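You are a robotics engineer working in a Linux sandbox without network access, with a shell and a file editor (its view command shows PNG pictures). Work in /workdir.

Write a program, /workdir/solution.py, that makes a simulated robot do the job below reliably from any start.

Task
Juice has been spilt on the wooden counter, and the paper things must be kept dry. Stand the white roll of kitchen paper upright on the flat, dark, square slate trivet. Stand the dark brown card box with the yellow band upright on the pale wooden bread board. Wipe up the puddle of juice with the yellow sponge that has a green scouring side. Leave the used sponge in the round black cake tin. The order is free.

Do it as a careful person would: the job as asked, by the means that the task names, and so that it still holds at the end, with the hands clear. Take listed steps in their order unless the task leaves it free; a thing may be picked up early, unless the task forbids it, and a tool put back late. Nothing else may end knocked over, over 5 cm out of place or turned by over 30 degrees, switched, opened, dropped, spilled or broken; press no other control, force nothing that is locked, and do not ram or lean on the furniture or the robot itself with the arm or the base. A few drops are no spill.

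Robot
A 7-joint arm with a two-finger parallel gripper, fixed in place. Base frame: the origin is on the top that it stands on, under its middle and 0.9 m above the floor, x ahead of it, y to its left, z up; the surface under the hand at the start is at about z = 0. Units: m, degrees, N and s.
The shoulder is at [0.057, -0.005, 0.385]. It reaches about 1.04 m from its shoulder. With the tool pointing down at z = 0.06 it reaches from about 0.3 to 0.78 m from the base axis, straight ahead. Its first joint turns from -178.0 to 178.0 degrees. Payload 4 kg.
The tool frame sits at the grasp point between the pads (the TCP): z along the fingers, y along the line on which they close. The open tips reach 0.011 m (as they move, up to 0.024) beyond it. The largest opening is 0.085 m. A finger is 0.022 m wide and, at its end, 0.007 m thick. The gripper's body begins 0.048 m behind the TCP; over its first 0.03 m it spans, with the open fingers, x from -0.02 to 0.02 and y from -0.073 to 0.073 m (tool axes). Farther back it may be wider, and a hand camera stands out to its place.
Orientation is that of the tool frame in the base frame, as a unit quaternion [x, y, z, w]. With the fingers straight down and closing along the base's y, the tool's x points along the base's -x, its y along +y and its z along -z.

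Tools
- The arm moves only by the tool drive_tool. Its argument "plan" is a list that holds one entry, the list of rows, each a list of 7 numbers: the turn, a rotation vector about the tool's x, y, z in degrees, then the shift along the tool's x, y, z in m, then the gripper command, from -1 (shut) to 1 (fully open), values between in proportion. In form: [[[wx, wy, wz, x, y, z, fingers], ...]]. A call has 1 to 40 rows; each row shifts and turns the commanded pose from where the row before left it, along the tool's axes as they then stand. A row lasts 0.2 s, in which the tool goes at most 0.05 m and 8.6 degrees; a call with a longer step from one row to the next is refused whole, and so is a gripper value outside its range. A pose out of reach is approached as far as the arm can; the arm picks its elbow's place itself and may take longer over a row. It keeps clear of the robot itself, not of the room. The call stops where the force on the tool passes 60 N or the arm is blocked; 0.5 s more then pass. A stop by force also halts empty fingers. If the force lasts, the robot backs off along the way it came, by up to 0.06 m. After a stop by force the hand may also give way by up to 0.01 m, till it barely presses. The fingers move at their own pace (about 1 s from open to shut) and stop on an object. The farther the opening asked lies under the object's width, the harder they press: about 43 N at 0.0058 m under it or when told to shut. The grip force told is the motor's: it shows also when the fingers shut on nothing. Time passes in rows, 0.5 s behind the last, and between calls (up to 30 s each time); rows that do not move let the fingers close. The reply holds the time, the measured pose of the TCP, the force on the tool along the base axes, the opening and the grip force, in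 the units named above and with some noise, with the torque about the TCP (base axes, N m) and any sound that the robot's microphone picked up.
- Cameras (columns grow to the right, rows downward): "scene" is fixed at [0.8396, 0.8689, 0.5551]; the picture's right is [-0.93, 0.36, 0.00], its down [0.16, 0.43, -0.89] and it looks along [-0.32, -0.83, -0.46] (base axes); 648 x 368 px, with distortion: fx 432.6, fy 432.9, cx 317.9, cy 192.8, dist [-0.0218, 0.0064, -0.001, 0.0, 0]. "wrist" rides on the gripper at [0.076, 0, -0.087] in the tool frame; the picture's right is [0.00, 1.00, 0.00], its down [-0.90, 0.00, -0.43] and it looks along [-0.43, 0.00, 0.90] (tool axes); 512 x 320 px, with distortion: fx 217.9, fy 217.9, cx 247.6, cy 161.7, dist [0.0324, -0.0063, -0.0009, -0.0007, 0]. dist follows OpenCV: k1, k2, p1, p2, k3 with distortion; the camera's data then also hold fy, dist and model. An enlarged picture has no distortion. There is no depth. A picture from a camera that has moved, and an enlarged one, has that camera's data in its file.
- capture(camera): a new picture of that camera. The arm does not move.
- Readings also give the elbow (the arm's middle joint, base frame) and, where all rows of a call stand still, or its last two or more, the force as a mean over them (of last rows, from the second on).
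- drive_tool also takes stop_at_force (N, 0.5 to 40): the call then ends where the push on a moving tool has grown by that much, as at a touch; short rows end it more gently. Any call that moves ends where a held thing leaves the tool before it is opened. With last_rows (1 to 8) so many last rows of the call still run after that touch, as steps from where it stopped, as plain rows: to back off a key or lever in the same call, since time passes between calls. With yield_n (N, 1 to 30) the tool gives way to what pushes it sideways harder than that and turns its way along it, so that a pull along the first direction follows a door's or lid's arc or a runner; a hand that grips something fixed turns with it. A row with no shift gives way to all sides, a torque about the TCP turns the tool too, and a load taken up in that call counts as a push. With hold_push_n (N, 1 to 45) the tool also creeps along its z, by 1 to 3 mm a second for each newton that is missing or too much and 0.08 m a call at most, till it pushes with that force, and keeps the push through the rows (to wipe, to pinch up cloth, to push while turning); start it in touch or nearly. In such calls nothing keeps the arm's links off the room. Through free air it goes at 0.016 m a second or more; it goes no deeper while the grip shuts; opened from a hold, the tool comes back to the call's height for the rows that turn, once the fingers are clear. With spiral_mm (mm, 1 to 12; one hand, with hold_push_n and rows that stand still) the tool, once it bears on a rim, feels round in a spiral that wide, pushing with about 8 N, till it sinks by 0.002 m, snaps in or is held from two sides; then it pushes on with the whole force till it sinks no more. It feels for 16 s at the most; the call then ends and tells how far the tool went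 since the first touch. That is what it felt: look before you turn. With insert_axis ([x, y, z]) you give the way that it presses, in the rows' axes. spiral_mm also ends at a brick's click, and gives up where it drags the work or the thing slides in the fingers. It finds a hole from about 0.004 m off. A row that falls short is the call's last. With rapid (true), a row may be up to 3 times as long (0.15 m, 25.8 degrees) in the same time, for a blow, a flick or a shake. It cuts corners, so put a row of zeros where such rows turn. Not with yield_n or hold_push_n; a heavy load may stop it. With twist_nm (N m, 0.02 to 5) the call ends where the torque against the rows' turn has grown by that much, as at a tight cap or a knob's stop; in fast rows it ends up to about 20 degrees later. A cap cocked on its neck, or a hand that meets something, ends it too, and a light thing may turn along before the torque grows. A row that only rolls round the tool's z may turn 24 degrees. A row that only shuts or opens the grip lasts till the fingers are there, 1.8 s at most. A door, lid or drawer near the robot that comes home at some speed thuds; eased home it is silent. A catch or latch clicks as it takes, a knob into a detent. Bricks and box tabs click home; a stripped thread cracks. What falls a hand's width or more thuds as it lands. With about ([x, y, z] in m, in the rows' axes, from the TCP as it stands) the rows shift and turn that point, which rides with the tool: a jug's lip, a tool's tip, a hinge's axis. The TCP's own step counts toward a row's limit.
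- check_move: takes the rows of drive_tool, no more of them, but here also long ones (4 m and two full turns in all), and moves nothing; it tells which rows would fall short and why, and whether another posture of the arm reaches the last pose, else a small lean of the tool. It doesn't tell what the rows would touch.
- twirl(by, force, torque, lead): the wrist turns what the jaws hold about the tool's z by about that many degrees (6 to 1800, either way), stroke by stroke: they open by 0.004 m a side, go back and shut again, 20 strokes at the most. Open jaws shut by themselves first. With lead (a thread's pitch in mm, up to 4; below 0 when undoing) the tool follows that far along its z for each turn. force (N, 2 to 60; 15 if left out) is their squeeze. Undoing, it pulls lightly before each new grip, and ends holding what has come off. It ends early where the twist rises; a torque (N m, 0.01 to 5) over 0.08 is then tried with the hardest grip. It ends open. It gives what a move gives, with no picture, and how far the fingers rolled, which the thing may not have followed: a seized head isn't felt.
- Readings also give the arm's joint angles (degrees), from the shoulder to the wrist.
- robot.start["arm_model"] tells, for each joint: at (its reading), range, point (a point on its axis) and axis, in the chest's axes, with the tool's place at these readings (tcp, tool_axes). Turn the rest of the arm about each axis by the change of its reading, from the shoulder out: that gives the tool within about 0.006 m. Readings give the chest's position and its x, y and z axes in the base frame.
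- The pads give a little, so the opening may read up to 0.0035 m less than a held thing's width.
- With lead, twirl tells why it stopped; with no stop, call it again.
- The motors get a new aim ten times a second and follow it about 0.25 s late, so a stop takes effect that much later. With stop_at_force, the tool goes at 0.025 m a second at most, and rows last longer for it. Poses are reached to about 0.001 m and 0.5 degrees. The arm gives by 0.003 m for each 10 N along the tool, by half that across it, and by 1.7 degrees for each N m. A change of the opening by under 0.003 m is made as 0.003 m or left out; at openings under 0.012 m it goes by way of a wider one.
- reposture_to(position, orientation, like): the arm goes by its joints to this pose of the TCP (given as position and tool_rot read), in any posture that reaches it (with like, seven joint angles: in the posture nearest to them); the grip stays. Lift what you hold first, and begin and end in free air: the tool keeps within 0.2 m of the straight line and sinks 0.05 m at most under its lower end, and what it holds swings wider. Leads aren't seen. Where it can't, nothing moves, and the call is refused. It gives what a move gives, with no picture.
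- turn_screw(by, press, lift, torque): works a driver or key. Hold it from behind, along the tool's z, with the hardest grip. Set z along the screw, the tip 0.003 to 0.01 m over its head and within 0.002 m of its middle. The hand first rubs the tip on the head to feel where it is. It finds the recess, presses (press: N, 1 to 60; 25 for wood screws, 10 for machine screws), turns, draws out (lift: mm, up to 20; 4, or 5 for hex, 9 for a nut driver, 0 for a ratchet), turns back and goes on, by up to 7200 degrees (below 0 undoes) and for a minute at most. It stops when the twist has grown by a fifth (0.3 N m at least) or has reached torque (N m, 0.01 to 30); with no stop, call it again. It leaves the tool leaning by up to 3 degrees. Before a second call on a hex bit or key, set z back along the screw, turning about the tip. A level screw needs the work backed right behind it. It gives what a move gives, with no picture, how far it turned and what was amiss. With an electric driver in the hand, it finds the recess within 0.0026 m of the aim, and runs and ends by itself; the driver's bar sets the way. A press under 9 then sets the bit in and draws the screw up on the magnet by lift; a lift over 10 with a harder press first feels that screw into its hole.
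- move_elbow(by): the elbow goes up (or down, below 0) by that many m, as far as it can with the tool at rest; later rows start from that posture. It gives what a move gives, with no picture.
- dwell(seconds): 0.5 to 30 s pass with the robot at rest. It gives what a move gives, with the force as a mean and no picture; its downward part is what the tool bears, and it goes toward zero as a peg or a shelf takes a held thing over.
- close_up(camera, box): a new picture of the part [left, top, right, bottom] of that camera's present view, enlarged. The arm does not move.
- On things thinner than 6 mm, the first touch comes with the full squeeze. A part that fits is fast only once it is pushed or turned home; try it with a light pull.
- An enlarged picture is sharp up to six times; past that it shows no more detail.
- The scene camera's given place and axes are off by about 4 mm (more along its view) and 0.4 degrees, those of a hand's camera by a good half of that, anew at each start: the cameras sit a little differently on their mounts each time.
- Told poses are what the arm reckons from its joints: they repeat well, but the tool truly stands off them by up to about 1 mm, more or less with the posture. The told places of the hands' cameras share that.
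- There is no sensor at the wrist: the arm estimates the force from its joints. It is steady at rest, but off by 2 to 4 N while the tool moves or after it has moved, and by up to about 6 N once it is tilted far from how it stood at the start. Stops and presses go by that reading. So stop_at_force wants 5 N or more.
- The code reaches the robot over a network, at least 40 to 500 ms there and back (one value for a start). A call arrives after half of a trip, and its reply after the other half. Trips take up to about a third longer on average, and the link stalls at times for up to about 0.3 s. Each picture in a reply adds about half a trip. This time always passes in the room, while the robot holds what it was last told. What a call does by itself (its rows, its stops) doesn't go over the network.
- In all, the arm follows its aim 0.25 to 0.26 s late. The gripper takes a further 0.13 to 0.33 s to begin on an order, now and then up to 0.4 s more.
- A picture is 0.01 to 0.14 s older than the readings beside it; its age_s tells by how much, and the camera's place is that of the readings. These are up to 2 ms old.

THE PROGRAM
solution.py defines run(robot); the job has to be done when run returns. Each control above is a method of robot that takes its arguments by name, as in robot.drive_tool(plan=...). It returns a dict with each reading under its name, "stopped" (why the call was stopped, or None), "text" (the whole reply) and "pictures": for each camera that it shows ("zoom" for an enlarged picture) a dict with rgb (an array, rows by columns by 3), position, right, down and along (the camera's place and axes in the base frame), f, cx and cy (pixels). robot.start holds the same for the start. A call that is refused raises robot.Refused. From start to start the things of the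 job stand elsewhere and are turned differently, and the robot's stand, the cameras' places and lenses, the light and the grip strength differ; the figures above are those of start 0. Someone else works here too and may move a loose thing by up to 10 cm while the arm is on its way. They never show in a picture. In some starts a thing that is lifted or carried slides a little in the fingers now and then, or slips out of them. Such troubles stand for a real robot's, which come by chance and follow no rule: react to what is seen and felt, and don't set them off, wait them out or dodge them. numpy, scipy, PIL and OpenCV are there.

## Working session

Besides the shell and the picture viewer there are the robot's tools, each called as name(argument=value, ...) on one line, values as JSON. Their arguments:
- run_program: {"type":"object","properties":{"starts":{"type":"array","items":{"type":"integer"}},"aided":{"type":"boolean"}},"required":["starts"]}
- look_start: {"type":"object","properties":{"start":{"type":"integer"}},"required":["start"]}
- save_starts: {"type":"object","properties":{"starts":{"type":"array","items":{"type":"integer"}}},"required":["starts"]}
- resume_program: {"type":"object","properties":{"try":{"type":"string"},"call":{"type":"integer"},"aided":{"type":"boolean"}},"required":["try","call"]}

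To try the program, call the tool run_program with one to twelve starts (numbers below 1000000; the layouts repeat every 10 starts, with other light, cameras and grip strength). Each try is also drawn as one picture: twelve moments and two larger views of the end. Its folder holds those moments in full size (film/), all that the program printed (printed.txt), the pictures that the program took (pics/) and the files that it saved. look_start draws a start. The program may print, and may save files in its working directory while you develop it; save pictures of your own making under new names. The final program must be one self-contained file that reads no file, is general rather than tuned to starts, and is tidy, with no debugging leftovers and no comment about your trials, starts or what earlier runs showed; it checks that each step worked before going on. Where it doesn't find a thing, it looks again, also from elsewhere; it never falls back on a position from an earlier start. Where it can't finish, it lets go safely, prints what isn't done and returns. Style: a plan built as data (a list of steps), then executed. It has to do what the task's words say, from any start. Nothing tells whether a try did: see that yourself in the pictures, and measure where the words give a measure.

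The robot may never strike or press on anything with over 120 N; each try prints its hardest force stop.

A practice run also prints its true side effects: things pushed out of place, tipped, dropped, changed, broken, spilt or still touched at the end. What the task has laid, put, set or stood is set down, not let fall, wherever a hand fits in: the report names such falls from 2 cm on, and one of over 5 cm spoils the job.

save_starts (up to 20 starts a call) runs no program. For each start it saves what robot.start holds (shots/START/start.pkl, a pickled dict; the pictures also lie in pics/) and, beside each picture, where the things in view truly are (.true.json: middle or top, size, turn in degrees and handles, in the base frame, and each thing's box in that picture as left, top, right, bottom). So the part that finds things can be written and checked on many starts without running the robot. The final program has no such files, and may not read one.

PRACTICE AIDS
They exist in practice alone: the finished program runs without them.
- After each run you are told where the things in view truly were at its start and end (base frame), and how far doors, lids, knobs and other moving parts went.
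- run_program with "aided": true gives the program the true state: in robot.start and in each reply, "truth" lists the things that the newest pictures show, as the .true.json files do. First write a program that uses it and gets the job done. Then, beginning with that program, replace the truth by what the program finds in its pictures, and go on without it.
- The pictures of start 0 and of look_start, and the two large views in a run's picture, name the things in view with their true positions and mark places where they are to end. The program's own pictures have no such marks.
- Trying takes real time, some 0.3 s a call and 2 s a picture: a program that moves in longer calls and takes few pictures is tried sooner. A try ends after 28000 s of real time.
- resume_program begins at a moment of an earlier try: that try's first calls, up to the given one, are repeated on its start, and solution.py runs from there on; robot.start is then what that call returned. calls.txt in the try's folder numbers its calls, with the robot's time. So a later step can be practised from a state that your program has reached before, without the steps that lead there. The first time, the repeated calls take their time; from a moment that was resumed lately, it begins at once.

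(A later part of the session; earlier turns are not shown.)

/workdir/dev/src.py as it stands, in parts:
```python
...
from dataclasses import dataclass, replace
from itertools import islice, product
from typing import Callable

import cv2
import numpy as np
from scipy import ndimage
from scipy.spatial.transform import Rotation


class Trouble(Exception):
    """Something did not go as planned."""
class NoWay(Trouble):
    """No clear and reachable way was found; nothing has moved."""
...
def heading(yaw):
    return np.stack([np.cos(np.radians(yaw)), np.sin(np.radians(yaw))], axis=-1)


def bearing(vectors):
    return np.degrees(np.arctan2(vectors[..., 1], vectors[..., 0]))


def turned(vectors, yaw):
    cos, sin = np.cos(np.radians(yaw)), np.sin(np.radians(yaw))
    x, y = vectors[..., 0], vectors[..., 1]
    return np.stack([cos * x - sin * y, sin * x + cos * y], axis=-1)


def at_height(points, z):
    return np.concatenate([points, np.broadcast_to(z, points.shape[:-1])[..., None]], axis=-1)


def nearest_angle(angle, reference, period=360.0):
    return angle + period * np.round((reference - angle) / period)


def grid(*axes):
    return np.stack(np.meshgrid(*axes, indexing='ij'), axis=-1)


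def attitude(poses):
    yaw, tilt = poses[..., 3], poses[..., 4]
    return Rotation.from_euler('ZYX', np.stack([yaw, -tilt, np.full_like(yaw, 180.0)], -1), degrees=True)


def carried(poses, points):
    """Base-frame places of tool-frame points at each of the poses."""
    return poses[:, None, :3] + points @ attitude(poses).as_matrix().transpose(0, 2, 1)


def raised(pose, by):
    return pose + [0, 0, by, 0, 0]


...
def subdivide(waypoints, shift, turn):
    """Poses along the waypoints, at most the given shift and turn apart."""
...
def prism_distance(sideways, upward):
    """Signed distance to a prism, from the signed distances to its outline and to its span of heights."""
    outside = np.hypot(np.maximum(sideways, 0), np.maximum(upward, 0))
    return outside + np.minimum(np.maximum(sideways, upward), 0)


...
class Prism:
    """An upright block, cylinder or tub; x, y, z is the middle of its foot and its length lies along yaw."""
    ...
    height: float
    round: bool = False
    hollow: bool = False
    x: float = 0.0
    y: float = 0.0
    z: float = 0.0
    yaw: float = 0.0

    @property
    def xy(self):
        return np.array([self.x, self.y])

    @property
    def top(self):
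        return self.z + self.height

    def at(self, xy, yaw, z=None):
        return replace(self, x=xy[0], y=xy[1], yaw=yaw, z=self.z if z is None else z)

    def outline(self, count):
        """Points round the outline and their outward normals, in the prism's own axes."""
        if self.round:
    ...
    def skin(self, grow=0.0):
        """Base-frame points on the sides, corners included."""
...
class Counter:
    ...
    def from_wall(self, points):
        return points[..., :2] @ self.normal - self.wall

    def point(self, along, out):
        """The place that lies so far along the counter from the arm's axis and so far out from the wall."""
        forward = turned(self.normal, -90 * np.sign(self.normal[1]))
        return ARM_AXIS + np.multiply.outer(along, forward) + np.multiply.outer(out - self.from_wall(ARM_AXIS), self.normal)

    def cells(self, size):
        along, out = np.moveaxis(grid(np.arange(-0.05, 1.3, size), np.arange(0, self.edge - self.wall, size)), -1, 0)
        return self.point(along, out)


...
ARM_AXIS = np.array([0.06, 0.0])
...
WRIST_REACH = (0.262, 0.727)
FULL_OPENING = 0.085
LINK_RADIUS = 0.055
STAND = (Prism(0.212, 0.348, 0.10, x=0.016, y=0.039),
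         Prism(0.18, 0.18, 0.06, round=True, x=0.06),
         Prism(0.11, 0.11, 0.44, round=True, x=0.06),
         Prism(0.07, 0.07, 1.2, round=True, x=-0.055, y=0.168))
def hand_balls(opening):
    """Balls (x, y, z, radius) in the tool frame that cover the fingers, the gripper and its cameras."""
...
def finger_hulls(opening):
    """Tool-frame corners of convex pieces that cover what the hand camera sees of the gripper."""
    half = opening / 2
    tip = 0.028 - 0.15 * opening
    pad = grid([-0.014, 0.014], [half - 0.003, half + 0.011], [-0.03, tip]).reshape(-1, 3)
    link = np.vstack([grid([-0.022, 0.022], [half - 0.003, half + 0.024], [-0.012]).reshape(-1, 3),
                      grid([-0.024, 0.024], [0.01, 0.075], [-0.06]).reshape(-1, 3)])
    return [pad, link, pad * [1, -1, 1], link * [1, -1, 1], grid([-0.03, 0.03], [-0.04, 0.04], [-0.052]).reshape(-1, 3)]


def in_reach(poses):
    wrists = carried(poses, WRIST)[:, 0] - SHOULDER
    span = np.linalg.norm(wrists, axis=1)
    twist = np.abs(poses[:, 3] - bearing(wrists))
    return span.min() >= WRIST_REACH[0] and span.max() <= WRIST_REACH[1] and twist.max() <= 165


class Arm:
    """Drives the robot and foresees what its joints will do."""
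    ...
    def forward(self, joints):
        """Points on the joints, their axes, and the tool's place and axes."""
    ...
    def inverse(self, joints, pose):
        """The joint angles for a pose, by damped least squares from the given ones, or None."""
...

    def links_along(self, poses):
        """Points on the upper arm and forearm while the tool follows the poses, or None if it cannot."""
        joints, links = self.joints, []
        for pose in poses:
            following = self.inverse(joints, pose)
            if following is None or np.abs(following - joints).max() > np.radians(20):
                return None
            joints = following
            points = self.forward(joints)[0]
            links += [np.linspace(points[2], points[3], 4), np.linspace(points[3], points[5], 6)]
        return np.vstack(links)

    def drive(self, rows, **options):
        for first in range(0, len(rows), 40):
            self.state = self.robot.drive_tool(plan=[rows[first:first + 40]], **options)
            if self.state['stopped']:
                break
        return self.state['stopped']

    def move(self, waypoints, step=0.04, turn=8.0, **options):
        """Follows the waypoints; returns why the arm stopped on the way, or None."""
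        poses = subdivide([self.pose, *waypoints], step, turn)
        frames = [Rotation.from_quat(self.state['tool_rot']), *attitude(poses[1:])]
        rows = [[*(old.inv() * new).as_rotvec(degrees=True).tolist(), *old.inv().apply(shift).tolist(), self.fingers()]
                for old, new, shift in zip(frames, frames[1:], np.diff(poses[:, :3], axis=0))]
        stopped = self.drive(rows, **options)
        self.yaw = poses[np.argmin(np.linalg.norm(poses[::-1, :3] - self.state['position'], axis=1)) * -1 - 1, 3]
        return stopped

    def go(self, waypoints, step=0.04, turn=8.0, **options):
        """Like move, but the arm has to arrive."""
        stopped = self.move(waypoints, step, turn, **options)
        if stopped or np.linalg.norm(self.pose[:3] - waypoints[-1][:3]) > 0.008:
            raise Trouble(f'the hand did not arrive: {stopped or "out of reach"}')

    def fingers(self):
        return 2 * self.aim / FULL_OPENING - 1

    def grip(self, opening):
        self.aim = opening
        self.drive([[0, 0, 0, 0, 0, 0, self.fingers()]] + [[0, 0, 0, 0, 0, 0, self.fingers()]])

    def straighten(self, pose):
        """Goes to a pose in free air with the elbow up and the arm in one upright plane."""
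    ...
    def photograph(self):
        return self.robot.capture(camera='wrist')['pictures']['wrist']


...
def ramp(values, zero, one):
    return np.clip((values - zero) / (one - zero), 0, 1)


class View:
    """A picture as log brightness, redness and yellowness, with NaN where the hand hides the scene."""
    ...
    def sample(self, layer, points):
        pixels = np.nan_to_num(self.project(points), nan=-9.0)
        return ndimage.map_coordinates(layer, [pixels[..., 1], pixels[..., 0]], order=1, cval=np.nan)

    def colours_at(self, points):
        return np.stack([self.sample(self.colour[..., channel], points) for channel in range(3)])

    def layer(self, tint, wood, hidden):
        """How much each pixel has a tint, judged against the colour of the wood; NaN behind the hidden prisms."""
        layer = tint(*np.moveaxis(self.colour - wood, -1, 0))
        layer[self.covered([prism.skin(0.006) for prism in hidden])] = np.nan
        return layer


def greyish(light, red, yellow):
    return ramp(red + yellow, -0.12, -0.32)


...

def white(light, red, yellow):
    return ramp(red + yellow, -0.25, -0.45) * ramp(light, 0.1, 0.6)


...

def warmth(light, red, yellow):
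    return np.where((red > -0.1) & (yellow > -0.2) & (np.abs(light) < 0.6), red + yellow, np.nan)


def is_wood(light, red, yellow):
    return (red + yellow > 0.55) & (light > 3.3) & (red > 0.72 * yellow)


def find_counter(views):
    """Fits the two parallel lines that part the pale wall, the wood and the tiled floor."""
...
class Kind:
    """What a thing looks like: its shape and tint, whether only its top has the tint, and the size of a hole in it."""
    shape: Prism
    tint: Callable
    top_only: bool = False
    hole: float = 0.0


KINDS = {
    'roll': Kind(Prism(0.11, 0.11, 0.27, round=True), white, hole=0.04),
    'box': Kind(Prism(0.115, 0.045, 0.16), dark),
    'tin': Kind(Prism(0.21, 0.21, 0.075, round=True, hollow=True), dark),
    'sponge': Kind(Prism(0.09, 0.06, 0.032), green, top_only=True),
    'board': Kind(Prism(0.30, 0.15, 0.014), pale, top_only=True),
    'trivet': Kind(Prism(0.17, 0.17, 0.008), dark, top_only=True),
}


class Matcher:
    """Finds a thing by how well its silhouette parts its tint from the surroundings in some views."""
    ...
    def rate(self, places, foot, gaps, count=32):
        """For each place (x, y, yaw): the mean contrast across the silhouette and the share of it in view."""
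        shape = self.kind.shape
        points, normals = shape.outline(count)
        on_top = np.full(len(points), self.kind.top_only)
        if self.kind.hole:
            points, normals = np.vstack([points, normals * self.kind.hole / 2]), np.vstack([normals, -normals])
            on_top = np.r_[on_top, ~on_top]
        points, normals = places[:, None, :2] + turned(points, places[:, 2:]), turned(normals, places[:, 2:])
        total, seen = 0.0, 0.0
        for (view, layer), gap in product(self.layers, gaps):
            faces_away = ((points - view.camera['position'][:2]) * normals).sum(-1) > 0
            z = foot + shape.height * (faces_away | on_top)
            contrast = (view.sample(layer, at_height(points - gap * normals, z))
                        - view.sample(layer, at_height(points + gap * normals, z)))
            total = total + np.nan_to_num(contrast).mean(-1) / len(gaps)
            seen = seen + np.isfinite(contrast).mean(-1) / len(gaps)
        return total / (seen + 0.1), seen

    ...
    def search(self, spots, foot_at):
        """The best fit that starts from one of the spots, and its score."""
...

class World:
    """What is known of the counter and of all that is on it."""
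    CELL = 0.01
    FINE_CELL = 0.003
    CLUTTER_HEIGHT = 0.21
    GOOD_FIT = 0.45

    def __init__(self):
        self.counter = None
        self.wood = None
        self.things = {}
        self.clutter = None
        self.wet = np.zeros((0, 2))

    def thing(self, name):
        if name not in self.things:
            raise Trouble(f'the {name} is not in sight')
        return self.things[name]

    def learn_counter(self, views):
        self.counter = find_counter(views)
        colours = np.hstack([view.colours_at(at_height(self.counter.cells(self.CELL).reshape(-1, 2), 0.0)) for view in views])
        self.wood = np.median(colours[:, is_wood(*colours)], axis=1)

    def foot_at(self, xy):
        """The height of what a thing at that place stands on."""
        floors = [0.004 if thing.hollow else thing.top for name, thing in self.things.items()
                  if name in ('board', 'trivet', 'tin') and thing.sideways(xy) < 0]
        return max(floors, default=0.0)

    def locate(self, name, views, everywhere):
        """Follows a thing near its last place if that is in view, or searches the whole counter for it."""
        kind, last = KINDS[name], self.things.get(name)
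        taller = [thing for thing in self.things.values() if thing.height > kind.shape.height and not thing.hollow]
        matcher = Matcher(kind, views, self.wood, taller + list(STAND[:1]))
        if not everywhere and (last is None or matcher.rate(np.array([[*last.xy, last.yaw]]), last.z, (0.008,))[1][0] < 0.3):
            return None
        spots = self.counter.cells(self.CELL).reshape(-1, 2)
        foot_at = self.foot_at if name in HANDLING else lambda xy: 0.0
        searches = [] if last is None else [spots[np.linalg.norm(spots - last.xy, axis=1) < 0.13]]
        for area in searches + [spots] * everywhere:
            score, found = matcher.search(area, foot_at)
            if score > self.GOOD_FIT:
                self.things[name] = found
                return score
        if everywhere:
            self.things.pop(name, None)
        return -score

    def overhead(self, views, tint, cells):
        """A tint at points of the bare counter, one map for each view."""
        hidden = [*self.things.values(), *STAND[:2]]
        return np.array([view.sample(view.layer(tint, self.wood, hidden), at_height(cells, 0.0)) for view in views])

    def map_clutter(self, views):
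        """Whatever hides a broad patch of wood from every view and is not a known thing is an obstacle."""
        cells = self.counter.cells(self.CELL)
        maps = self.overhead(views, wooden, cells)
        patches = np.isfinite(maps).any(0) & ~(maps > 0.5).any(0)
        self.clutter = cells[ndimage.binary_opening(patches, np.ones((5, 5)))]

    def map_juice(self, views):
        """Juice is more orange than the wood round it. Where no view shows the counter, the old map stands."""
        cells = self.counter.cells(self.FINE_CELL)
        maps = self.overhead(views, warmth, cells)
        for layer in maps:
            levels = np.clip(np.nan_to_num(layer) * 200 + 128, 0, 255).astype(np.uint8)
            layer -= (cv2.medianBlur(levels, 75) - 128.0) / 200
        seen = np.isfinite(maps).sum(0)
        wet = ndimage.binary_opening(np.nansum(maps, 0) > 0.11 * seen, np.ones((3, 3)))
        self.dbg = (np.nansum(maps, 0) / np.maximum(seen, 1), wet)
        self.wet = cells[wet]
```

View /workdir/dev/a.png

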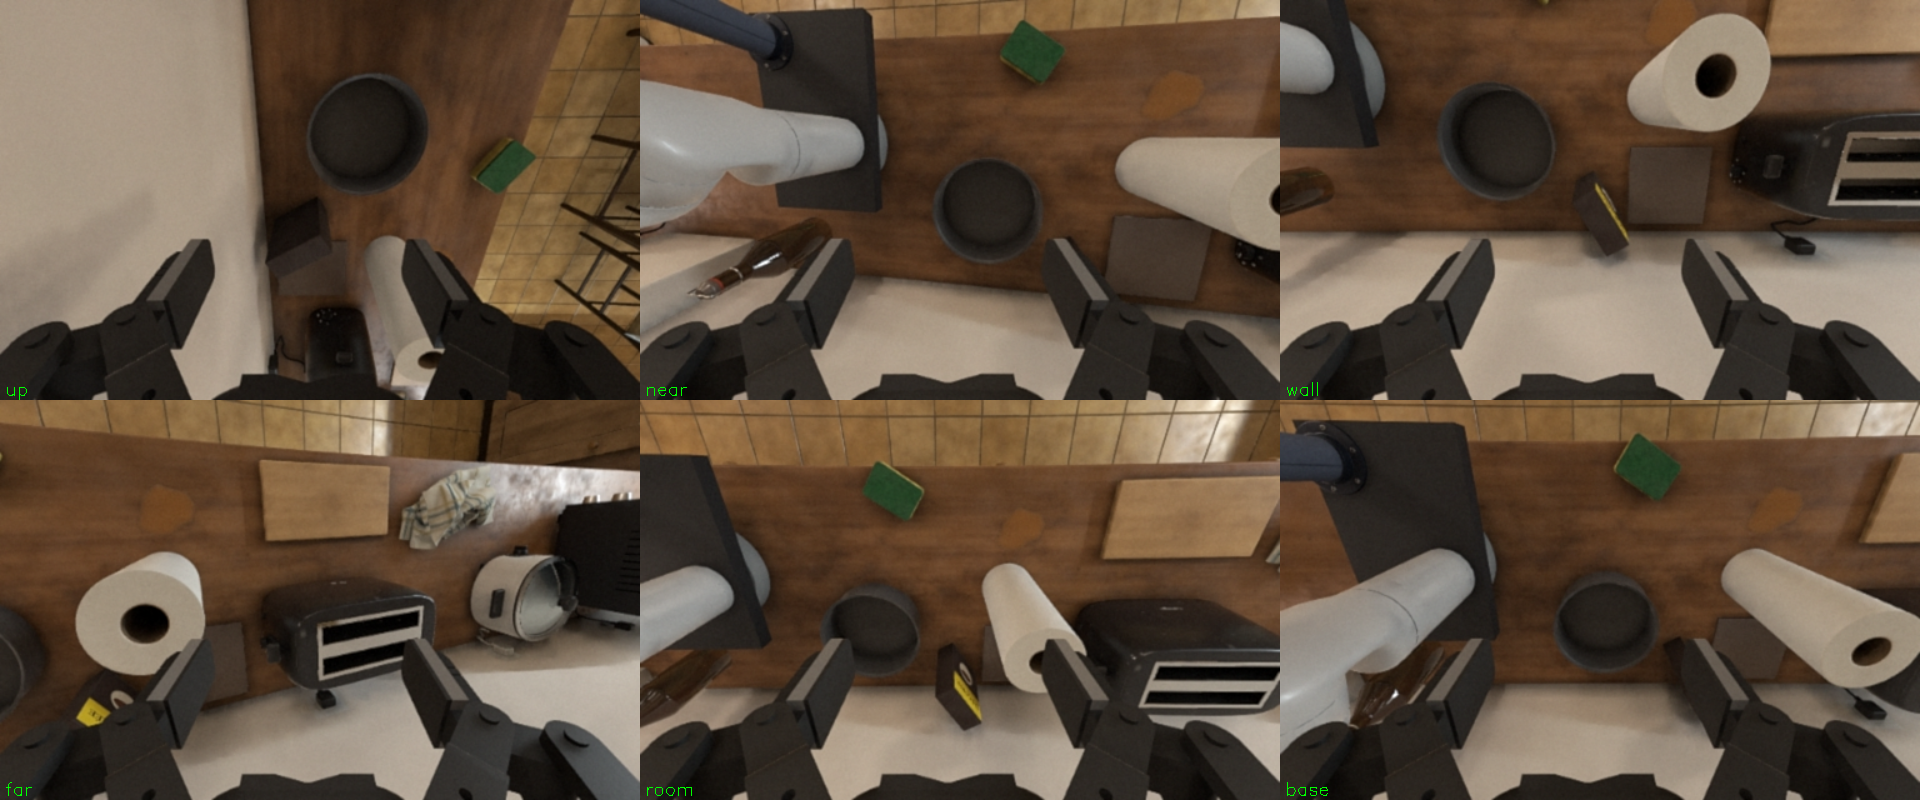

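```bash
cd /workdir; python - <<'E'
s=open('dev/src.py').read()
s=s.replace('''from itertools import islice, product
from typing import Callable
''','''from itertools import product
from typing import Callable, NamedTuple
''').replace('''from scipy import ndimage
''','''from scipy import ndimage
from scipy.spatial import cKDTree
''')
s=s.replace('''    tip = 0.028 - 0.15 * opening
    pad = grid([-0.014, 0.014], [half - 0.003, half + 0.011], [-0.03, tip]).reshape(-1, 3)
    link = np.vstack([grid([-0.022, 0.022], [half - 0.003, half + 0.024], [-0.012]).reshape(-1, 3),
                      grid([-0.024, 0.024], [0.01, 0.075], [-0.06]).reshape(-1, 3)])
''','''    tip = 0.027 - 0.17 * opening
    pad = grid([-0.013, 0.013], [half - 0.003, half + 0.01], [tip - 0.042, tip]).reshape(-1, 3)
    link = np.vstack([grid([-0.016, 0.016], [half - 0.003, half + 0.026], [tip - 0.036]).reshape(-1, 3),
                      grid([-0.022, 0.022], [0.01, 0.075], [-0.062]).reshape(-1, 3)])
''')
s=s.replace('''    return span.min() >= WRIST_REACH[0] and span.max() <= WRIST_REACH[1] and twist.max() <= 165
''','''    return (span >= WRIST_REACH[0]) & (span <= WRIST_REACH[1]) & (twist <= 165)
''')
s=s.replace('''    def links_along(self, poses):
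        """Points on the upper arm and forearm while the tool follows the poses, or None if it cannot."""
        joints, links = self.joints, []
        for pose in poses:
            following = self.inverse(joints, pose)
            if following is None or np.abs(following - joints).max() > np.radians(20):
                return None
            joints = following
            points = self.forward(joints)[0]
            links += [np.linspace(points[2], points[3], 4), np.linspace(points[3], points[5], 6)]
        return np.vstack(links)
''','''    def rehearse(self, joints, poses):
        """The last joint angles and points on the links as the tool follows the poses; None, None if it cannot."""
        links = []
        for pose in poses:
            following = self.inverse(joints, pose)
            if following is None or np.abs(following - joints).max() > np.radians(20):
                return None, None
            joints = following
            points = self.forward(joints)[0]
            links += [np.linspace(points[2], points[3], 4), np.linspace(points[3], points[5], 6)]
        return joints, np.vstack(links)
''')
s=s.replace('''        stopped = self.drive(rows, **options)
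        self.yaw = poses[np.argmin(np.linalg.norm(poses[::-1, :3] - self.state['position'], axis=1)) * -1 - 1, 3]
        return stopped
''','''        stopped = self.drive(rows, **options)
        self.yaw = bearing(self.pose[:2] - ARM_AXIS) + np.degrees(self.joints[6]) if stopped else poses[-1, 3]
        return stopped
''')
s=s.replace('''        self.drive([[0, 0, 0, 0, 0, 0, self.fingers()]] + [[0, 0, 0, 0, 0, 0, self.fingers()]])
''','''        self.drive([[0, 0, 0, 0, 0, 0, self.fingers()]] * 2)
''')
s=s.replace('''def white(light''','''def brown_or_yellow(light, red, yellow):
    return np.maximum(greyish(light, red, yellow) * ramp(light, 0.3, -0.05) * ramp(red, -0.6, -0.45), ramp(yellow, 0.4, 0.7))


def white(light''')
s=s.replace("'box': Kind(Prism(0.115, 0.045, 0.16), dark)","'box': Kind(Prism(0.115, 0.045, 0.16), brown_or_yellow)")
s=s.replace('''def warmth(light, red, yellow):
    return np.where((red > -0.1) & (yellow > -0.2) & (np.abs(light) < 0.6), red + yellow, np.nan)
''','''def orange(light, red, yellow):
    return np.where((red > -0.1) & (yellow > -0.2) & (np.abs(light) < 0.7), red + yellow + 0.25 * light, np.nan)
''')
s=s.replace("return total / (seen + 0.1), seen","return total / (seen + 0.1 * len(self.layers)), seen")
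s=s[:s.index('class World:')]+'''class World:
    """What is known of the counter and of all that is on it."""
    GOOD_FIT = 0.45
    JUICE_CELL = 0.003
    CLUTTER_HEIGHT = 0.21
    CLUTTER_OVERHANG = 0.03

    def __init__(self, views):
        self.counter = find_counter(views)
        self.cells, self.fine_cells = self.counter.cells(0.01), self.counter.cells(self.JUICE_CELL)
        colours = np.hstack([view.colours_at(at_height(self.cells.reshape(-1, 2), 0.0)) for view in views])
        self.wood = np.median(colours[:, is_wood(*colours)], axis=1)
        self.things = {}
        self.clutter = cKDTree(np.zeros((0, 2)))
        self.spill = None
        self.wet = np.zeros(self.fine_cells.shape[:2], bool)

    @property
    def juice(self):
        return self.fine_cells[self.wet]

    def thing(self, name):
        if name not in self.things:
            raise Trouble(f'the {name} is not to be seen standing anywhere')
        return self.things[name]

    def foot_at(self, xy):
        """The height of what a thing at that place stands on."""
        return max([thing.floor for name, thing in self.things.items() if name in SUPPORTS and thing.sideways(xy) < 0], default=0.0)

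    def locate(self, name, views, everywhere):
        """Follows a thing near its last place, and may search the whole counter for it; False if it has gone."""
        kind, last = KINDS[name], self.things.get(name)
        taller = [thing for thing in self.things.values() if thing.height > kind.shape.height and not thing.hollow]
        matcher = Matcher(kind, views, self.wood, [*taller, STAND[0]])
        if not everywhere and (last is None or matcher.rate(np.array([[*last.xy, last.yaw]]), last.z, (0.008,))[1][0] < 0.3):
            return True
        spots = self.cells[np.linalg.norm(self.cells - ARM_AXIS, axis=-1) < kind.farthest]
        nearby = [] if last is None else [spots[np.linalg.norm(spots - last.xy, axis=1) < 0.13]]
        for area in nearby + [spots] * everywhere:
            score, found = matcher.search(area, (lambda xy: 0.0) if name in SUPPORTS else self.foot_at)
            debug('locate', name, score, found)
            if score > self.GOOD_FIT:
                self.things[name] = found
                return True
        if everywhere:
            self.things.pop(name, None)
        return False

    def overhead(self, views, tint, cells, margin):
        """A tint at points of the bare counter, one map for each view."""
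        hidden = [*self.things.values(), *STAND[:2]]
        return np.array([view.sample(view.layer(tint, self.wood, hidden, margin), at_height(cells, 0.0)) for view in views])

    def map_clutter(self, views):
        """Whatever hides a broad patch of wood from every view and is not a known thing is an obstacle."""
        maps = self.overhead(views, wooden, self.cells, 0.006)
        patches = np.isfinite(maps).any(0) & ~(maps > 0.5).any(0)
        self.clutter = cKDTree(self.cells[ndimage.binary_opening(patches, np.ones((5, 5)))])

    def map_juice(self, views):
        """Juice is more orange than the wood round it. Where no view shows the counter, the old map stands."""
        maps = self.overhead(views, orange, self.fine_cells, 0.012)
        for layer in maps:
            known = np.isfinite(layer)
            levels = np.where(known, layer, np.median(layer[known]) if known.any() else 0.0)
            layer -= (cv2.medianBlur(np.clip(levels * 200 + 128, 0, 255).astype(np.uint8), 75) - 128.0) / 200
        seen = np.isfinite(maps).sum(0)
        excess = np.nansum(maps, 0) / np.maximum(seen, 1)
        wet = ndimage.binary_opening(excess > 0.13, np.ones((3, 3)))
        debug('juice', excess, wet)
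        if self.spill is None:
            wet &= np.linalg.norm(self.fine_cells - ARM_AXIS, axis=-1) < 0.85
            labels, count = ndimage.label(wet)
            weights = ndimage.sum(excess * (seen > 1), labels, range(1, count + 1)) * self.JUICE_CELL ** 2
            if count == 0 or weights.max() < 2e-4:
                return
            wet = labels == 1 + np.argmax(weights)
            self.spill = ndimage.distance_transform_edt(~wet) * self.JUICE_CELL < 0.05
        self.wet = self.spill & np.where(seen > 0, wet, self.wet)

    def distance(self, points, ignore=()):
        """How far points are from the wall, the robot's stand, the clutter and the things."""
        sideways = self.clutter.query(points[..., :2], distance_upper_bound=0.2)[0] - self.CLUTTER_OVERHANG
        prisms = [*STAND, *(thing for name, thing in self.things.items() if name not in ignore)]
        return np.min([self.counter.from_wall(points), prism_distance(sideways, points[..., 2] - self.CLUTTER_HEIGHT),
                       *(prism.distance(points) for prism in prisms)], axis=0)


# ---------------------------------------------------------------- planning

class Grip(NamedTuple):
    """Where the tool holds a thing: along its length, across it and up from its foot, and with what tilt."""
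    along: float
    across: float
    up: float
    tilt: float = 0.0
    cost: float = 0.0

    def pose(self, thing):
        return np.r_[thing.xy + turned(np.array([self.along, self.across]), thing.yaw), thing.z + self.up, thing.yaw, self.tilt]


class Handling(NamedTuple):
    grips: list
    opening: float          # of the fingers as they come and go
    squeeze: float          # the opening that is asked for to hold it
    widths: tuple           # the least and the greatest opening that it shows when held
    standoff: float         # the rise that frees the fingers
    sink: float = 0.0       # how far the fingers sink as they open, so that it cannot cling to one of them
    paper: bool = True


HANDLING = {
    'roll': Handling([Grip(0, side * 0.037, 0.262) for side in (1, -1)], 0.055, 0.0, (0.022, 0.04), 0.045, sink=0.008),
    'box': Handling([Grip(0, 0, 0.132), Grip(-0.02, 0, 0.134, 20, 0.2)]
                    + [Grip(-0.031, 0, 0.134, tilt, tilt / 100) for tilt in (35, 48)], 0.075, 0.0, (0.036, 0.05), 0.065),
    'sponge': Handling([Grip(along, 0, 0.029, tilt, abs(tilt) / 50 + abs(along) * 20)
                        for along, tilt in product((0, -0.012, 0.012), (0, -12, 12, -24, 24))],
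                       0.082, 0.045, (0.035, 0.063), 0.04, paper=False),
}
CARRY_HEIGHT = 0.028
LOOK_HEIGHT = 0.035


class Load(NamedTuple):
    name: str
    grip: Grip

    def points(self, grow=0.0):
        """Tool-frame points on the held thing."""
        shape = KINDS[self.name].shape
        pose = self.grip.pose(shape)
        return attitude(pose).inv().apply(shape.skin(grow) - pose[:3])


class Option(NamedTuple):
    """Some work for the tool: the poses that it goes through once it has come to the first of them."""
    cost: float
    poses: np.ndarray
    grip: Grip = None


def reachable(options):
    """The options that the arm can reach, cheapest first."""
    options = list(options)
    if not options:
        return []
    firsts = np.cumsum([0] + [len(option.poses) for option in options[:-1]])
    within = np.logical_and.reduceat(in_reach(np.vstack([option.poses for option in options])), firsts)
    return sorted((option for option, good in zip(options, within) if good), key=lambda option: option.cost)


class Planner:
    """Lists what the tool could do, and finds clear ways to it."""
    TIGHT, TRAVEL, ROOMY = 0.003, 0.018, 0.04

    def __init__(self, arm, world):
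        self.arm, self.world = arm, world

    def clearance(self, poses, opening, load=None, ignore=()):
        """At each pose, the least gap between the hand or its load and anything else; for paper, juice counts too."""
        balls = hand_balls(opening)
        if load is None:
            return (self.world.distance(carried(poses, balls[:, :3]), ignore) - balls[:, 3]).min(1)
        balls = np.vstack([balls, at_height(load.points(), 0.0)])
        points = carried(poses, balls[:, :3])
        gaps = (self.world.distance(points, (*ignore, load.name)) - balls[:, 3]).min(1)
        if HANDLING[load.name].paper:
            gaps = np.minimum(gaps, cKDTree(self.world.juice).query(points[:, balls[:, 3] == 0, :2])[0].min(1) - 0.005)
        return gaps

    def route(self, start, joints, work, opening, load):
        """Waypoints from start to the first pose of the work, and the joint angles at the end of it; or None."""
        goal = work[0]
        shift = goal[:2] - start[:2]
        sideways = turned(shift / max(np.linalg.norm(shift), 1e-6), 90)
        ways = []
        for rise, bulge, share, square in product((0, 0.03, 0.07, 0.12, 0.19, 0.28), (0, -0.05, 0.05, -0.1, 0.1, -0.17, 0.17, -0.25, 0.25),
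                                                  (0.5, 0, 1), (True, False)):
            z = max(start[2], goal[2]) + rise
            via = np.r_[start[:2] + shift / 2 + bulge * sideways, z, start[3:] + share * (goal[3:] - start[3:])]
            way = np.array([start, raised(start, z - start[2]), via, raised(goal, z - goal[2]), goal] if square else [start, via, goal])
            cost = (8 if load else 1) * rise + abs(bulge) + 0.04 * abs(share - 0.5) + (0 if square else 0.1)
            ways.append((cost, way))
        at_ends = self.clearance(np.array([start, goal]), opening, load) - 0.003
        for _, way in sorted(ways, key=lambda entry: entry[0]):
            poses = subdivide(way, 0.02, 7)
            needed = np.full(len(poses), self.TRAVEL)
            for end, gap in zip((start, goal), at_ends):
                near = np.linalg.norm(poses[:, :2] - end[:2], axis=1) < 0.05
                needed[near] = np.minimum(needed[near], gap)
            if not in_reach(poses[1:]).all() or (self.clearance(poses, opening, load) < needed).any():
                continue
            last, links = self.arm.rehearse(joints, subdivide([*way, *work], 0.03, 8))
            if last is not None and self.world.distance(links).min() > LINK_RADIUS + 0.01:
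                return way[1:], last
        return None

    def choose(self, options, opening, load=None, touching=(), start=None, joints=None, accept=None):
        """The best of the options to which there is a way, and that way. The work may touch the things named."""
        start, joints = (self.arm.pose, self.arm.joints) if start is None else (start, joints)
        rated = []
        for option in reachable(options)[:200]:
            gap = self.clearance(subdivide(option.poses, 0.02, 7), opening, load, touching).min()
            if gap > self.TIGHT:
                rated.append((option.cost + 15 * max(0.0, self.ROOMY - gap), option))
        for cost, option in sorted(rated, key=lambda entry: entry[0])[:8]:
            found = self.route(start, joints, option.poses, opening, load)
            debug('choose', len(rated), cost, option.poses[-1], option.grip, None if found is None else found[0])
            if found and (accept is None or accept(option, found[1])):
                return option, found[0]
        raise NoWay('there is no clear way within reach')

    def awkwardness(self, pose):
        """The camera is best kept on the room's side, and a tilted tool in line with the arm."""
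        from_room = nearest_angle(pose[3], bearing(self.world.counter.normal)) - bearing(self.world.counter.normal)
        from_arm = pose[3] - bearing(pose[:2] - ARM_AXIS)
        return 0.001 * abs(from_room) + 0.0005 * abs(from_arm) + 0.0001 * abs(from_arm * pose[4])

    def grasps(self, name, grips):
        """Hover, grasp and lift, for each of the grips and each way round."""
        thing = self.world.thing(name)
        yaws = np.arange(-240, 240, 15.0) if thing.round else thing.yaw + 180.0 * np.arange(-2, 3)
        for grip, yaw in product(grips, yaws):
            pose = grip.pose(thing.at(thing.xy, yaw))
            lift = self.lift(pose, thing.z)
            poses = np.array([raised(pose, HANDLING[name].standoff + LOOK_HEIGHT), pose, lift])
            yield Option(grip.cost + self.awkwardness(pose), poses, grip)

    def lift(self, pose, foot):
        return raised(pose, CARRY_HEIGHT + max(0.0, 0.006 - foot))

    def setting(self, load, thing, cost, over=0.0):
        """Hover, set down and withdraw, so that the load comes to stand like the thing."""
        pose = load.grip.pose(thing)
        poses = [raised(pose, over + CARRY_HEIGHT - 0.004), pose, raised(pose, over + HANDLING[load.name].standoff)]
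        return Option(cost + self.awkwardness(pose), np.array(poses), load.grip)

    def settings_on(self, load, name):
        """Ways to stand the load wholly on or in a support, near its middle."""
        support, shape = self.world.thing(name), KINDS[load.name].shape
        offsets = grid(np.arange(-8, 9), np.arange(-3, 4)).reshape(-1, 2) * 0.01
        spots = support.xy + turned(offsets, support.yaw)
        for yaw in bearing(support.xy - ARM_AXIS) + np.arange(-150, 151, 15.0):
            feet = spots[:, None] + shape.at((0, 0), yaw).skin()[:, :2]
            for spot in spots[support.sideways(feet).max(1) < -0.008]:
                yield self.setting(load, shape.at(spot, yaw, support.floor), 15 * np.linalg.norm(spot - support.xy),
                                   over=support.top - support.floor)

    def settings_aside(self, load, near, next_grip=None):
        """Ways to stand the load on the bare counter near a place, where it can be taken again with the next grip."""
        shape, counter = KINDS[load.name].shape, self.world.counter
        spots = self.world.cells[::2, :-8:2].reshape(-1, 2)
        things = [shape.at(spot, bearing(spot - ARM_AXIS), 0.0) for spot in spots]
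        poses = np.array([(next_grip or load.grip).pose(thing) for thing in things])
        gaps = self.clearance(poses, HANDLING[load.name].opening, load._replace(grip=next_grip or load.grip))
        for thing, gap, good in zip(things, gaps, in_reach(poses) & in_reach(poses - np.c_[0.015 * heading(poses[:, 3]), np.zeros((len(poses), 3))])):
            if good and gap > 0.01:
                yield self.setting(load, thing, np.linalg.norm(thing.xy - near) + 15 * max(0.0, self.ROOMY - gap))

    def wipes(self, load):
        """Hover, then strokes to and fro across the juice with the sponge's long side leading."""
        shape, juice = KINDS[load.name].shape, self.world.juice
        for yaw, way in product(bearing(juice.mean(0) - ARM_AXIS) + np.arange(-150, 151, 15.0), (1, -1)):
            local = turned(juice, -yaw)
            middle, half = (local.max(0) + local.min(0)) / 2, np.ptp(local, axis=0) / 2
            spread = max(0.0, half[0] + 0.018 - shape.length / 2)
            lanes = np.linspace(-spread, spread, 2 + int(spread / 0.02))
            corners = [(lane, way * (-1) ** index * end * (half[1] + 0.02)) for index, lane in enumerate(lanes) for end in (-1, 1)]
            poses = [load.grip.pose(shape.at(turned(middle + corner, yaw), yaw, 0.0)) for corner in corners]
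            yield Option(self.awkwardness(poses[0]), np.array([raised(poses[0], 0.035), *poses, raised(poses[-1], 0.035)]), load.grip)

    def viewpoints(self, xy, tilt):
        """Poses from which the hand camera sees a place past whatever the fingers hold."""
        for yaw in bearing(xy - ARM_AXIS) + np.arange(-150, 151, 15.0):
            pose = np.r_[xy, 0.0, yaw, tilt]
            pose[:3] -= attitude(pose).apply([0.065, 0, 0.24])
            yield Option(self.awkwardness(pose), pose[None])


# ---------------------------------------------------------------- doing

# Views of the counter, as (along it, out from the wall, height, tilt); the second round is for what the first misses.
SURVEYS = (((0.27, 0.31, 0.46, 6), (0.30, 0.17, 0.45, 0), (0.54, 0.17, 0.43, 0), (0.58, 0.32, 0.44, 6)),
           ((0.44, 0.42, 0.46, 0), (0.42, 0.24, 0.50, 0), (0.18, 0.42, 0.48, 0)))


class Job:
    """The robot's skills."""

    def __init__(self, robot):
        self.arm = Arm(robot)
        self.load = None
        self.world = self.planner = None

    def view(self):
        picture = self.arm.photograph()
        state = self.arm.state
        hulls = finger_hulls(self.arm.opening) + ([self.load.points(0.005)] if self.load else [])
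        return View(picture, [Rotation.from_quat(state['tool_rot']).apply(hull) + state['position'] for hull in hulls])

    def get_bearings(self):
        """Rises, finds the wall, swings clear of it, takes up a good posture and looks over the counter."""
        arm = self.arm
        views = [View(arm.robot.start['pictures']['scene'])]
        arm.go([raised(arm.pose, max(0.0, 0.46 - arm.pose[2]))])
        views.append(self.view())
        counter, pose = find_counter(views), arm.pose
        side = np.sign(turned(pose[:2] - ARM_AXIS, 90) @ counter.normal)
        swing = [pose]
        while counter.from_wall(swing[-1]) < 0.28 and len(swing) < 15:
            swing.append(np.r_[ARM_AXIS + turned(swing[-1][:2] - ARM_AXIS, 5 * side), pose[2], swing[-1][3] + 5 * side, pose[4]])
        arm.go(swing)
        arm.straighten(np.r_[swing[-1][:3], bearing(counter.normal), 0.0])
        views = []
        for spot in SURVEYS[0]:
            arm.go([self.survey_pose(counter, *spot)])
            views.append(self.view())
            counter = find_counter(views)
        self.world = World(views)
        self.planner = Planner(arm, self.world)
        self.take_in(views)

    @staticmethod
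    def survey_pose(counter, along, out, z, tilt):
        return np.r_[counter.point(along, out), z, bearing(counter.normal), tilt]

    def take_in(self, views):
        for name in KINDS:
            self.world.locate(name, views, everywhere=True)
        for name in HANDLING:
            thing = self.world.things.get(name)
            if thing and thing.z != self.world.foot_at(thing.xy):
                self.world.locate(name, views, everywhere=False)
        self.world.map_clutter(views)
        self.world.map_juice(views)

    def survey(self):
        """Looks over the whole counter with an empty hand, and from further places if something is missing."""
        views = []
        for spots in SURVEYS:
            poses = [self.survey_pose(self.world.counter, *spot) for spot in spots]
            if np.linalg.norm(poses[-1][:2] - self.arm.pose[:2]) < np.linalg.norm(poses[0][:2] - self.arm.pose[:2]):
                poses.reverse()
            for pose in poses:
                self.travel([Option(0.0, pose[None])])
                if abs(self.arm.joints[2]) > np.radians(15):
                    self.arm.straighten(pose)
                if self.arm.aim != FULL_OPENING:
                    self.arm.grip(FULL_OPENING)
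                views.append(self.view())
            self.take_in(views)
            if len(self.world.things) == len(KINDS) and self.world.spill is not None:
                break

    def look(self, target=None):
        """Follows all things that the hand camera sees now; tells how far the target has moved."""
        before, views = target and self.world.thing(target), [self.view()]
        for name in KINDS:
            if not (self.load and name == self.load.name) and not self.world.locate(name, views, everywhere=False) and name == target:
                raise Trouble(f'the {name} is no longer where it was')
        if target:
            after = self.world.thing(target)
            turn = 0.0 if after.round else nearest_angle(after.yaw, before.yaw, 90) - before.yaw
            return np.linalg.norm(after.xy - before.xy) + abs(np.radians(turn)) * after.length / 2
        return views

    def travel(self, options, **conditions):
        """Goes to the first pose of the best of the options."""
        option, way = self.planner.choose(options, self.arm.opening, self.load, **conditions)
        self.arm.go(way, *((0.02, 4.0) if self.load else ()))
        self.check_hold()
        return option

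    def check_hold(self):
        if self.load and not HANDLING[self.load.name].widths[0] < self.arm.opening < HANDLING[self.load.name].widths[1]:
            raise Trouble(f'the {self.load.name} is not properly in the fingers')

    def pick(self, name, onward, touching=()):
        """Takes a thing with a grip that also suits one of the options that onward gives for the load."""
        arm, handling = self.arm, HANDLING[name]
        arm.grip(handling.opening)
        for _ in range(4):
            later = {grip[:4]: reachable(onward(Load(name, grip))) for grip in handling.grips}
            grips = [grip._replace(cost=grip.cost + later[grip[:4]][0].cost) for grip in handling.grips if later[grip[:4]]]

            def leads_on(option, joints):
                try:
                    return self.planner.choose(later[option.grip[:4]], handling.widths[1], Load(name, option.grip), touching, option.poses[-1], joints)
                except NoWay:
                    return False

            option = self.travel(self.planner.grasps(name, grips), touching=(name,), accept=leads_on)
            if self.look(name) < 0.015:
                break
        else:
            raise Trouble(f'the {name} keeps moving')
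        thing, yaw = self.world.thing(name), option.poses[0, 3]
        grasp = option.grip.pose(thing.at(thing.xy, yaw if thing.round else nearest_angle(thing.yaw, yaw, 180)))
        arm.go([raised(grasp, handling.standoff)], step=0.02)
        arm.go([grasp], step=0.005, stop_at_force=8)
        arm.grip(handling.squeeze)
        self.load = Load(name, option.grip)
        self.check_hold()
        arm.go([self.planner.lift(grasp, thing.z)], step=0.008)
        self.check_hold()
        del self.world.things[name]

    def place(self, settings, support=None):
        """Stands the load down in the best of the settings, after a last look at the support."""
        touching = () if support is None or self.world.thing(support).hollow else (support,)
        for _ in range(4):
            option = self.travel(settings(self.load), touching=touching)
            if support is None or self.look(support) < 0.012:
                return self.set_down(option.poses[1])
        raise Trouble(f'the {support} keeps moving')

    def set_down(self, pose):
        """Lowers the load till it touches, lets go and frees the fingers."""
        arm, (name, grip) = self.arm, self.load
        handling = HANDLING[name]
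        if arm.pose[2] > pose[2] + 0.03:
            arm.move([raised(pose, 0.025)], step=0.005, stop_at_force=8)
        arm.move([raised(pose, -0.008)], step=0.004, stop_at_force=6)
        pose = arm.pose
        debug('touch', pose)
        if pose[2] - grip.up - self.world.foot_at(pose[:2]) > 0.028:
            raise Trouble(f'the {name} has met something on its way down')
        if handling.sink:
            arm.grip(arm.opening + 0.01)
            arm.aim = handling.opening
            arm.move([raised(pose, -handling.sink)], step=0.002)
        arm.grip(handling.opening)
        self.load = None
        xy = pose[:2] - turned(np.array([grip.along, grip.across]), pose[3])
        self.world.things[name] = KINDS[name].shape.at(xy, pose[3], self.world.foot_at(xy))
        arm.move([raised(pose, handling.standoff)], step=0.01)

    def stand_on(self, name, support):
        """Puts a thing on or in a support; if no one grip suits both places, it is first stood where one does."""
        def settings(load):
            return self.planner.settings_on(load, support)

        if not (self.load and self.load.name == name):
            self.free_hand()
            try:
                self.pick(name, settings, (support,))
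            except NoWay:
                self.restand(name, settings)
                self.pick(name, settings, (support,))
        self.place(settings, support)
        self.survey()

    def restand(self, name, settings):
        """Stands a thing where it can be taken with the grip that suits the settings best."""
        suited = [(grip.cost + option.cost, grip) for grip in HANDLING[name].grips for option in reachable(settings(Load(name, grip)))[:1]]
        if not suited:
            raise NoWay(f'the place for the {name} is out of reach')
        near = self.world.thing(name).xy

        def aside(load):
            return self.planner.settings_aside(load, near, min(suited)[1])

        self.pick(name, aside)
        self.place(aside)

    def wipe(self):
        """Wipes across the juice with the sponge, looks, and goes over what is left."""
        arm, world = self.arm, self.world
        if world.spill is None:
            raise Trouble('no puddle is to be seen')
        if not (self.load and self.load.name == 'sponge'):
            self.free_hand()
            self.pick('sponge', self.planner.wipes)
        for _ in range(4):
            hover, *strokes, _ = self.travel(self.planner.wipes(self.load)).poses
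            arm.move([raised(strokes[0], -0.012)], step=0.004, stop_at_force=6)
            debug('wipe touch', arm.pose, arm.state['contact_force'])
            stopped = arm.move([raised(pose, arm.pose[2] - pose[2]) for pose in strokes[1:]], step=0.012, hold_push_n=8)
            debug('wiped', arm.pose, arm.state['contact_force'])
            if stopped:
                raise Trouble(f'the wiping was stopped: {stopped}')
            arm.go([raised(arm.pose, 0.035)], step=0.01)
            self.travel(self.planner.viewpoints(world.fine_cells[world.spill].mean(0), self.load.grip.tilt))
            world.map_juice(self.look())
            if self.is_dry():
                return

    def is_dry(self):
        return self.world.spill is not None and self.world.wet.sum() * World.JUICE_CELL ** 2 < 1e-4

    def stands_on(self, name, support):
        things = self.world.things
        return name in things and support in things and things[support].sideways(things[name].skin()).max() < 0.006

    def free_hand(self):
        """Stands whatever is held on a dry and free spot nearby."""
        if self.load:
            near = self.arm.pose[:2]
            self.place(lambda load: self.planner.settings_aside(load, near))

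    def recover(self):
        """Lets go safely, rises and looks over the counter anew."""
        arm = self.arm
        if self.load and arm.opening > HANDLING[self.load.name].widths[0]:
            self.free_hand()
        elif self.load:
            arm.grip(HANDLING[self.load.name].opening)
            self.load = None
        arm.move([raised(arm.pose, 0.06)], step=0.01)
        self.survey()


class Step(NamedTuple):
    title: str
    act: Callable
    is_done: Callable
    arguments: tuple = ()


PLAN = [
    Step('stand the kitchen roll on the trivet', Job.stand_on, Job.stands_on, ('roll', 'trivet')),
    Step('stand the box on the bread board', Job.stand_on, Job.stands_on, ('box', 'board')),
    Step('wipe up the juice with the sponge', Job.wipe, Job.is_dry),
    Step('leave the sponge in the cake tin', Job.stand_on, Job.stands_on, ('sponge', 'tin')),
]
ROUNDS, TRIES = 3, 2


def run(robot):
    job = Job(robot)
    try:
        job.get_bearings()
        for _, step, _ in product(range(ROUNDS), PLAN, range(TRIES)):
            if step.is_done(job, *step.arguments):
                continue
            print(f'Now: {step.title}')
            try:
                step.act(job, *step.arguments)
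            except (Trouble, robot.Refused) as trouble:
                print(f'  Trouble: {trouble}')
                job.recover()
        job.free_hand()
    except (Trouble, robot.Refused) as trouble:
        print(f'Stopped: {trouble}')
    undone = [step.title for step in PLAN if job.world is None or not step.is_done(job, *step.arguments)]
    print('Not done: ' + '; '.join(undone) if undone else 'All done.')


def debug(*what):
    pass
'''
s=s.replace('''    def layer(self, tint, wood, hidden):''','''    def layer(self, tint, wood, hidden, margin=0.006):''').replace("prism.skin(0.006) for prism in hidden","prism.skin(margin) for prism in hidden")
s=s.replace('''    def at(self, xy, yaw, z=None):''','''    @property
    def floor(self):
        """The height at which another thing stands on or in this one."""
        return self.z + 0.004 if self.hollow else self.top

    def at(self, xy, yaw, z=None):''')
s=s.replace('''    hole: float = 0.0

''','''    hole: float = 0.0
    farthest: float = 0.85

''').replace("pale, top_only=True),","pale, top_only=True, farthest=1.15),").replace('''dark, top_only=True),
}
''','''dark, top_only=True),
}
SUPPORTS = ('tin', 'board', 'trivet')
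''')
open('dev/src.py','w').write(s)
E
cat > dev/tail.py <<'E'


# ======== development only
import pickle, time
np.set_printoptions(precision=3, suppress=True, linewidth=200)
REC = dict(views=[], juice=[])
def debug(*what):
    if what[0] == 'juice':
        REC['juice'].append((len(REC['views']), what[1].astype(np.float16), what[2])); return
    if what[0] == 'locate':
        f = what[3]; print('    locate %s %.2f' % what[1:3], None if f is None else np.array([f.x, f.y, f.z, f.yaw])); return
    print('   ', *[str(w).replace('\n', '') for w in what])
class Spy:
    def __init__(s, robot): s.r = robot; s.start = robot.start; s.Refused = robot.Refused; s.n = 0; s.last = robot.start
    def __getattr__(s, name):
        def call(**kw):
            t = getattr(s.r, name)(**kw); s.n += 1
            if name != 'capture':
                s.last = t
                extra = [l for l in t['text'].split('\n') if l.split(':')[0] not in ('clock', 'position', 'tool_rot', 'contact_force', 'mean force', 'torque', 'opening', 'grip_force', 'joint angles', 'elbow', 'chest position', 'chest axes', 'truth')]
                print('  #%d %s t=%.0f' % (s.n, name[:5], t['clock']), t['position'], t['joint angles'], 'F', t['contact_force'], 'op', t['opening'], t['grip_force'], t['stopped'] or '', ' '.join(extra)[:200])
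            else:
                print('  #%d picture %d' % (s.n, len(REC['views'])), [(x['name'][-5:], x['centre'], x.get('yaw'), x.get('tilt')) for x in t.get('truth', []) if x['name'] in ('kitchen roll', 'chicory box', 'sponge')])
                REC['views'].append(dict(name=str(len(REC['views'])), pic=t['pictures']['wrist'], truth=t.get('truth'), load=(JOB[0].load and (JOB[0].load.name, tuple(JOB[0].load.grip))),
                                         st={k: v for k, v in s.last.items() if k not in ('pictures', 'truth')}))
            return t
        return call
JOB = []
_init = Job.__init__
def _init2(self, robot): _init(self, robot); JOB.append(self)
Job.__init__ = _init2
_run = run
def run(robot):
    t = time.process_time()
    try:
        _run(Spy(robot))
    finally:
        print('cpu %.0f' % (time.process_time() - t))
        pickle.dump(REC, open('survey.pkl', 'wb'))
E
cat > dev/build.sh <<'E'
cd /workdir; cat dev/src.py dev/tail.py > solution.py; python -c "import solution"
E
sh dev/build.sh; wc solution.py
```

```text
 1096  5756 51798 solution.py
```

run_program(starts=[6], aided=true)

```text
start 6: the program ran to its end; ended at 277 s after 118 calls; force stops 0; side effects: none; picture: runs/011_start6/film.png
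truly, at the start (base frame, m): kitchen roll middle [0.604, -0.05, 0.135], turned 180.0 degrees; trivet middle [0.642, -0.218, 0.004], turned 93.0 degrees; chicory box middle [0.297, -0.024, 0.08], turned -94.0 degrees; bread board middle [0.846, 0.094, 0.007], turned 157.0 degrees; sponge middle [0.41, 0.01, 0.016]; cake tin middle [0.4, -0.22, 0.038], turned 180.0 degrees
truly, at the end (base frame, m): kitchen roll middle [0.645, -0.225, 0.143], turned 174.0 degrees; trivet middle [0.642, -0.218, 0.004], turned 93.0 degrees; chicory box middle [0.851, 0.093, 0.094], turned -174.0 degrees; bread board middle [0.846, 0.094, 0.007], turned 157.0 degrees; sponge middle [0.394, -0.227, 0.02]; cake tin middle [0.4, -0.22, 0.038], turned 180.0 degrees; toaster lever middle [0.88, -0.15, 0.125], slid to -0.0 (shut 0.0, open 0.076); toaster browning dial middle [0.741, -0.18, 0.038], turned to 100.0 degrees (shut 0.0, open 250.0)
truly, parts that move: toaster lever slides from 0 (shut) to 76 (open) mm: -0 at the start, -0 to -0 on the way, -0 at the end; toaster browning dial turns from 0 (shut) to 250 (open) degrees: 100 at the start, 100 to 100 on the way, 100 at the end; toaster cancel button slides from 0 (shut) to 2 (open) mm: -0 at the start, -0 to -0 on the way, -0 at the end
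F [0.3, 0.0, -0.1] op 0.0824 0.1  joints allow a turn about the tool's z of: [170.0, -60.0]
  #110 repos t=264 [0.3303, -0.0298, 0.4605] [-15.9, -5.0, -2.3, 101.5, -6.1, 84.6, 103.9] F [1.1, 0.1, -0.8] op 0.0824 0.0  
  #111 drive t=266 [0.3301, -0.0298, 0.4607] [-15.9, -4.7, -2.3, 101.3, -6.1, 84.9, 104.3] F [0.1, 0.5, -0.3] op 0.0852 0.2  joints allow a turn about the tool's z of: [280.0, -70.0]
  #112 picture 29 [(' roll', [0.645, -0.225, 0.143], 174.0, 0), ('y box', [0.851, 0.093, 0.094], -174.0, 0), ('ponge', [0.394, -0.227, 0.02], None, None)]
    choose 1 0.0 [ 0.36 -0.17  0.45 90.    0.  ] None [[ 0.33  -0.03   0.461 90.158  6.081] [ 0.345 -0.1    0.461 90.079  3.041] [ 0.36  -0.17   0.461 90.     0.   ] [ 0.36  -0.17   0.45  90.     0.   ]]
  #113 drive t=268 [0.3596, -0.1705, 0.4496] [-23.4, 4.4, 7.1, 93.9, -0.5, 81.8, 120.4] F [-0.1, -0.6, 1.8] op 0.0852 0.0  joints allow a turn about the tool's z of: [290.0, -50.0]
  #114 picture 30 [(' roll', [0.645, -0.225, 0.143], 174.0, 0), ('y box', [0.851, 0.093, 0.094], -174.0, 0), ('ponge', [0.394, -0.227, 0.02], None, None)]
    choose 1 0.0 [ 0.6  -0.17  0.43 90.    0.  ] None [[ 0.36  -0.171  0.45  89.919  0.   ] [ 0.48  -0.17   0.45  89.96   0.   ] [ 0.6   -0.17   0.45  90.     0.   ] [ 0.6   -0.17   0.43  90.     0.   ]]
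  #115 drive t=272 [0.5995, -0.1698, 0.4305] [-14.3, 36.6, 7.8, 50.3, -4.5, 93.3, 110.2] F [-0.9, -0.3, -0.2] op 0.0852 0.1  joints allow a turn about the tool's z of: [310.0, -70.0]
  #116 picture 31 [(' roll', [0.645, -0.225, 0.143], 174.0, 0), ('y box', [0.851, 0.093, 0.094], -174.0, 0), ('ponge', [0.394, -0.227, 0.02], None, None)]
    choose 1 0.0 [ 0.64 -0.02  0.44 90.    6.  ] None [[ 0.6   -0.17   0.44  89.919 -0.162] [ 0.62  -0.095  0.44  89.96   2.919] [ 0.64  -0.02   0.44  90.     6.   ] [ 0.64  -0.02   0.44  90.     6.   ]]
  #117 drive t=276 [0.64, -0.0215, 0.4403] [-3.9, 39.7, 4.1, 43.1, -8.5, 97.7, 95.7] F [-0.2, 0.0, 0.5] op 0.0852 0.0  joints allow a turn about the tool's z of: [290.0, -90.0]
  #118 picture 32 [(' roll', [0.645, -0.225, 0.143], 174.0, 0), ('y box', [0.851, 0.093, 0.094], -174.0, 0), ('ponge', [0.394, -0.227, 0.02], None, None)]
    locate roll 0.69 [ 0.646 -0.23   0.008  0.   ]
    locate box 0.65 [0.852 0.09  0.014 7.011]
    locate tin 0.72 [ 0.395 -0.229  0.     0.   ]
    locate sponge 0.85 [ 0.393 -0.232  0.004 87.199]
    locate board 0.62 [  0.848   0.094   0.    157.403]
    locate trivet 0.85 [ 0.642 -0.222  0.     3.505]
All done.
cpu 19
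```

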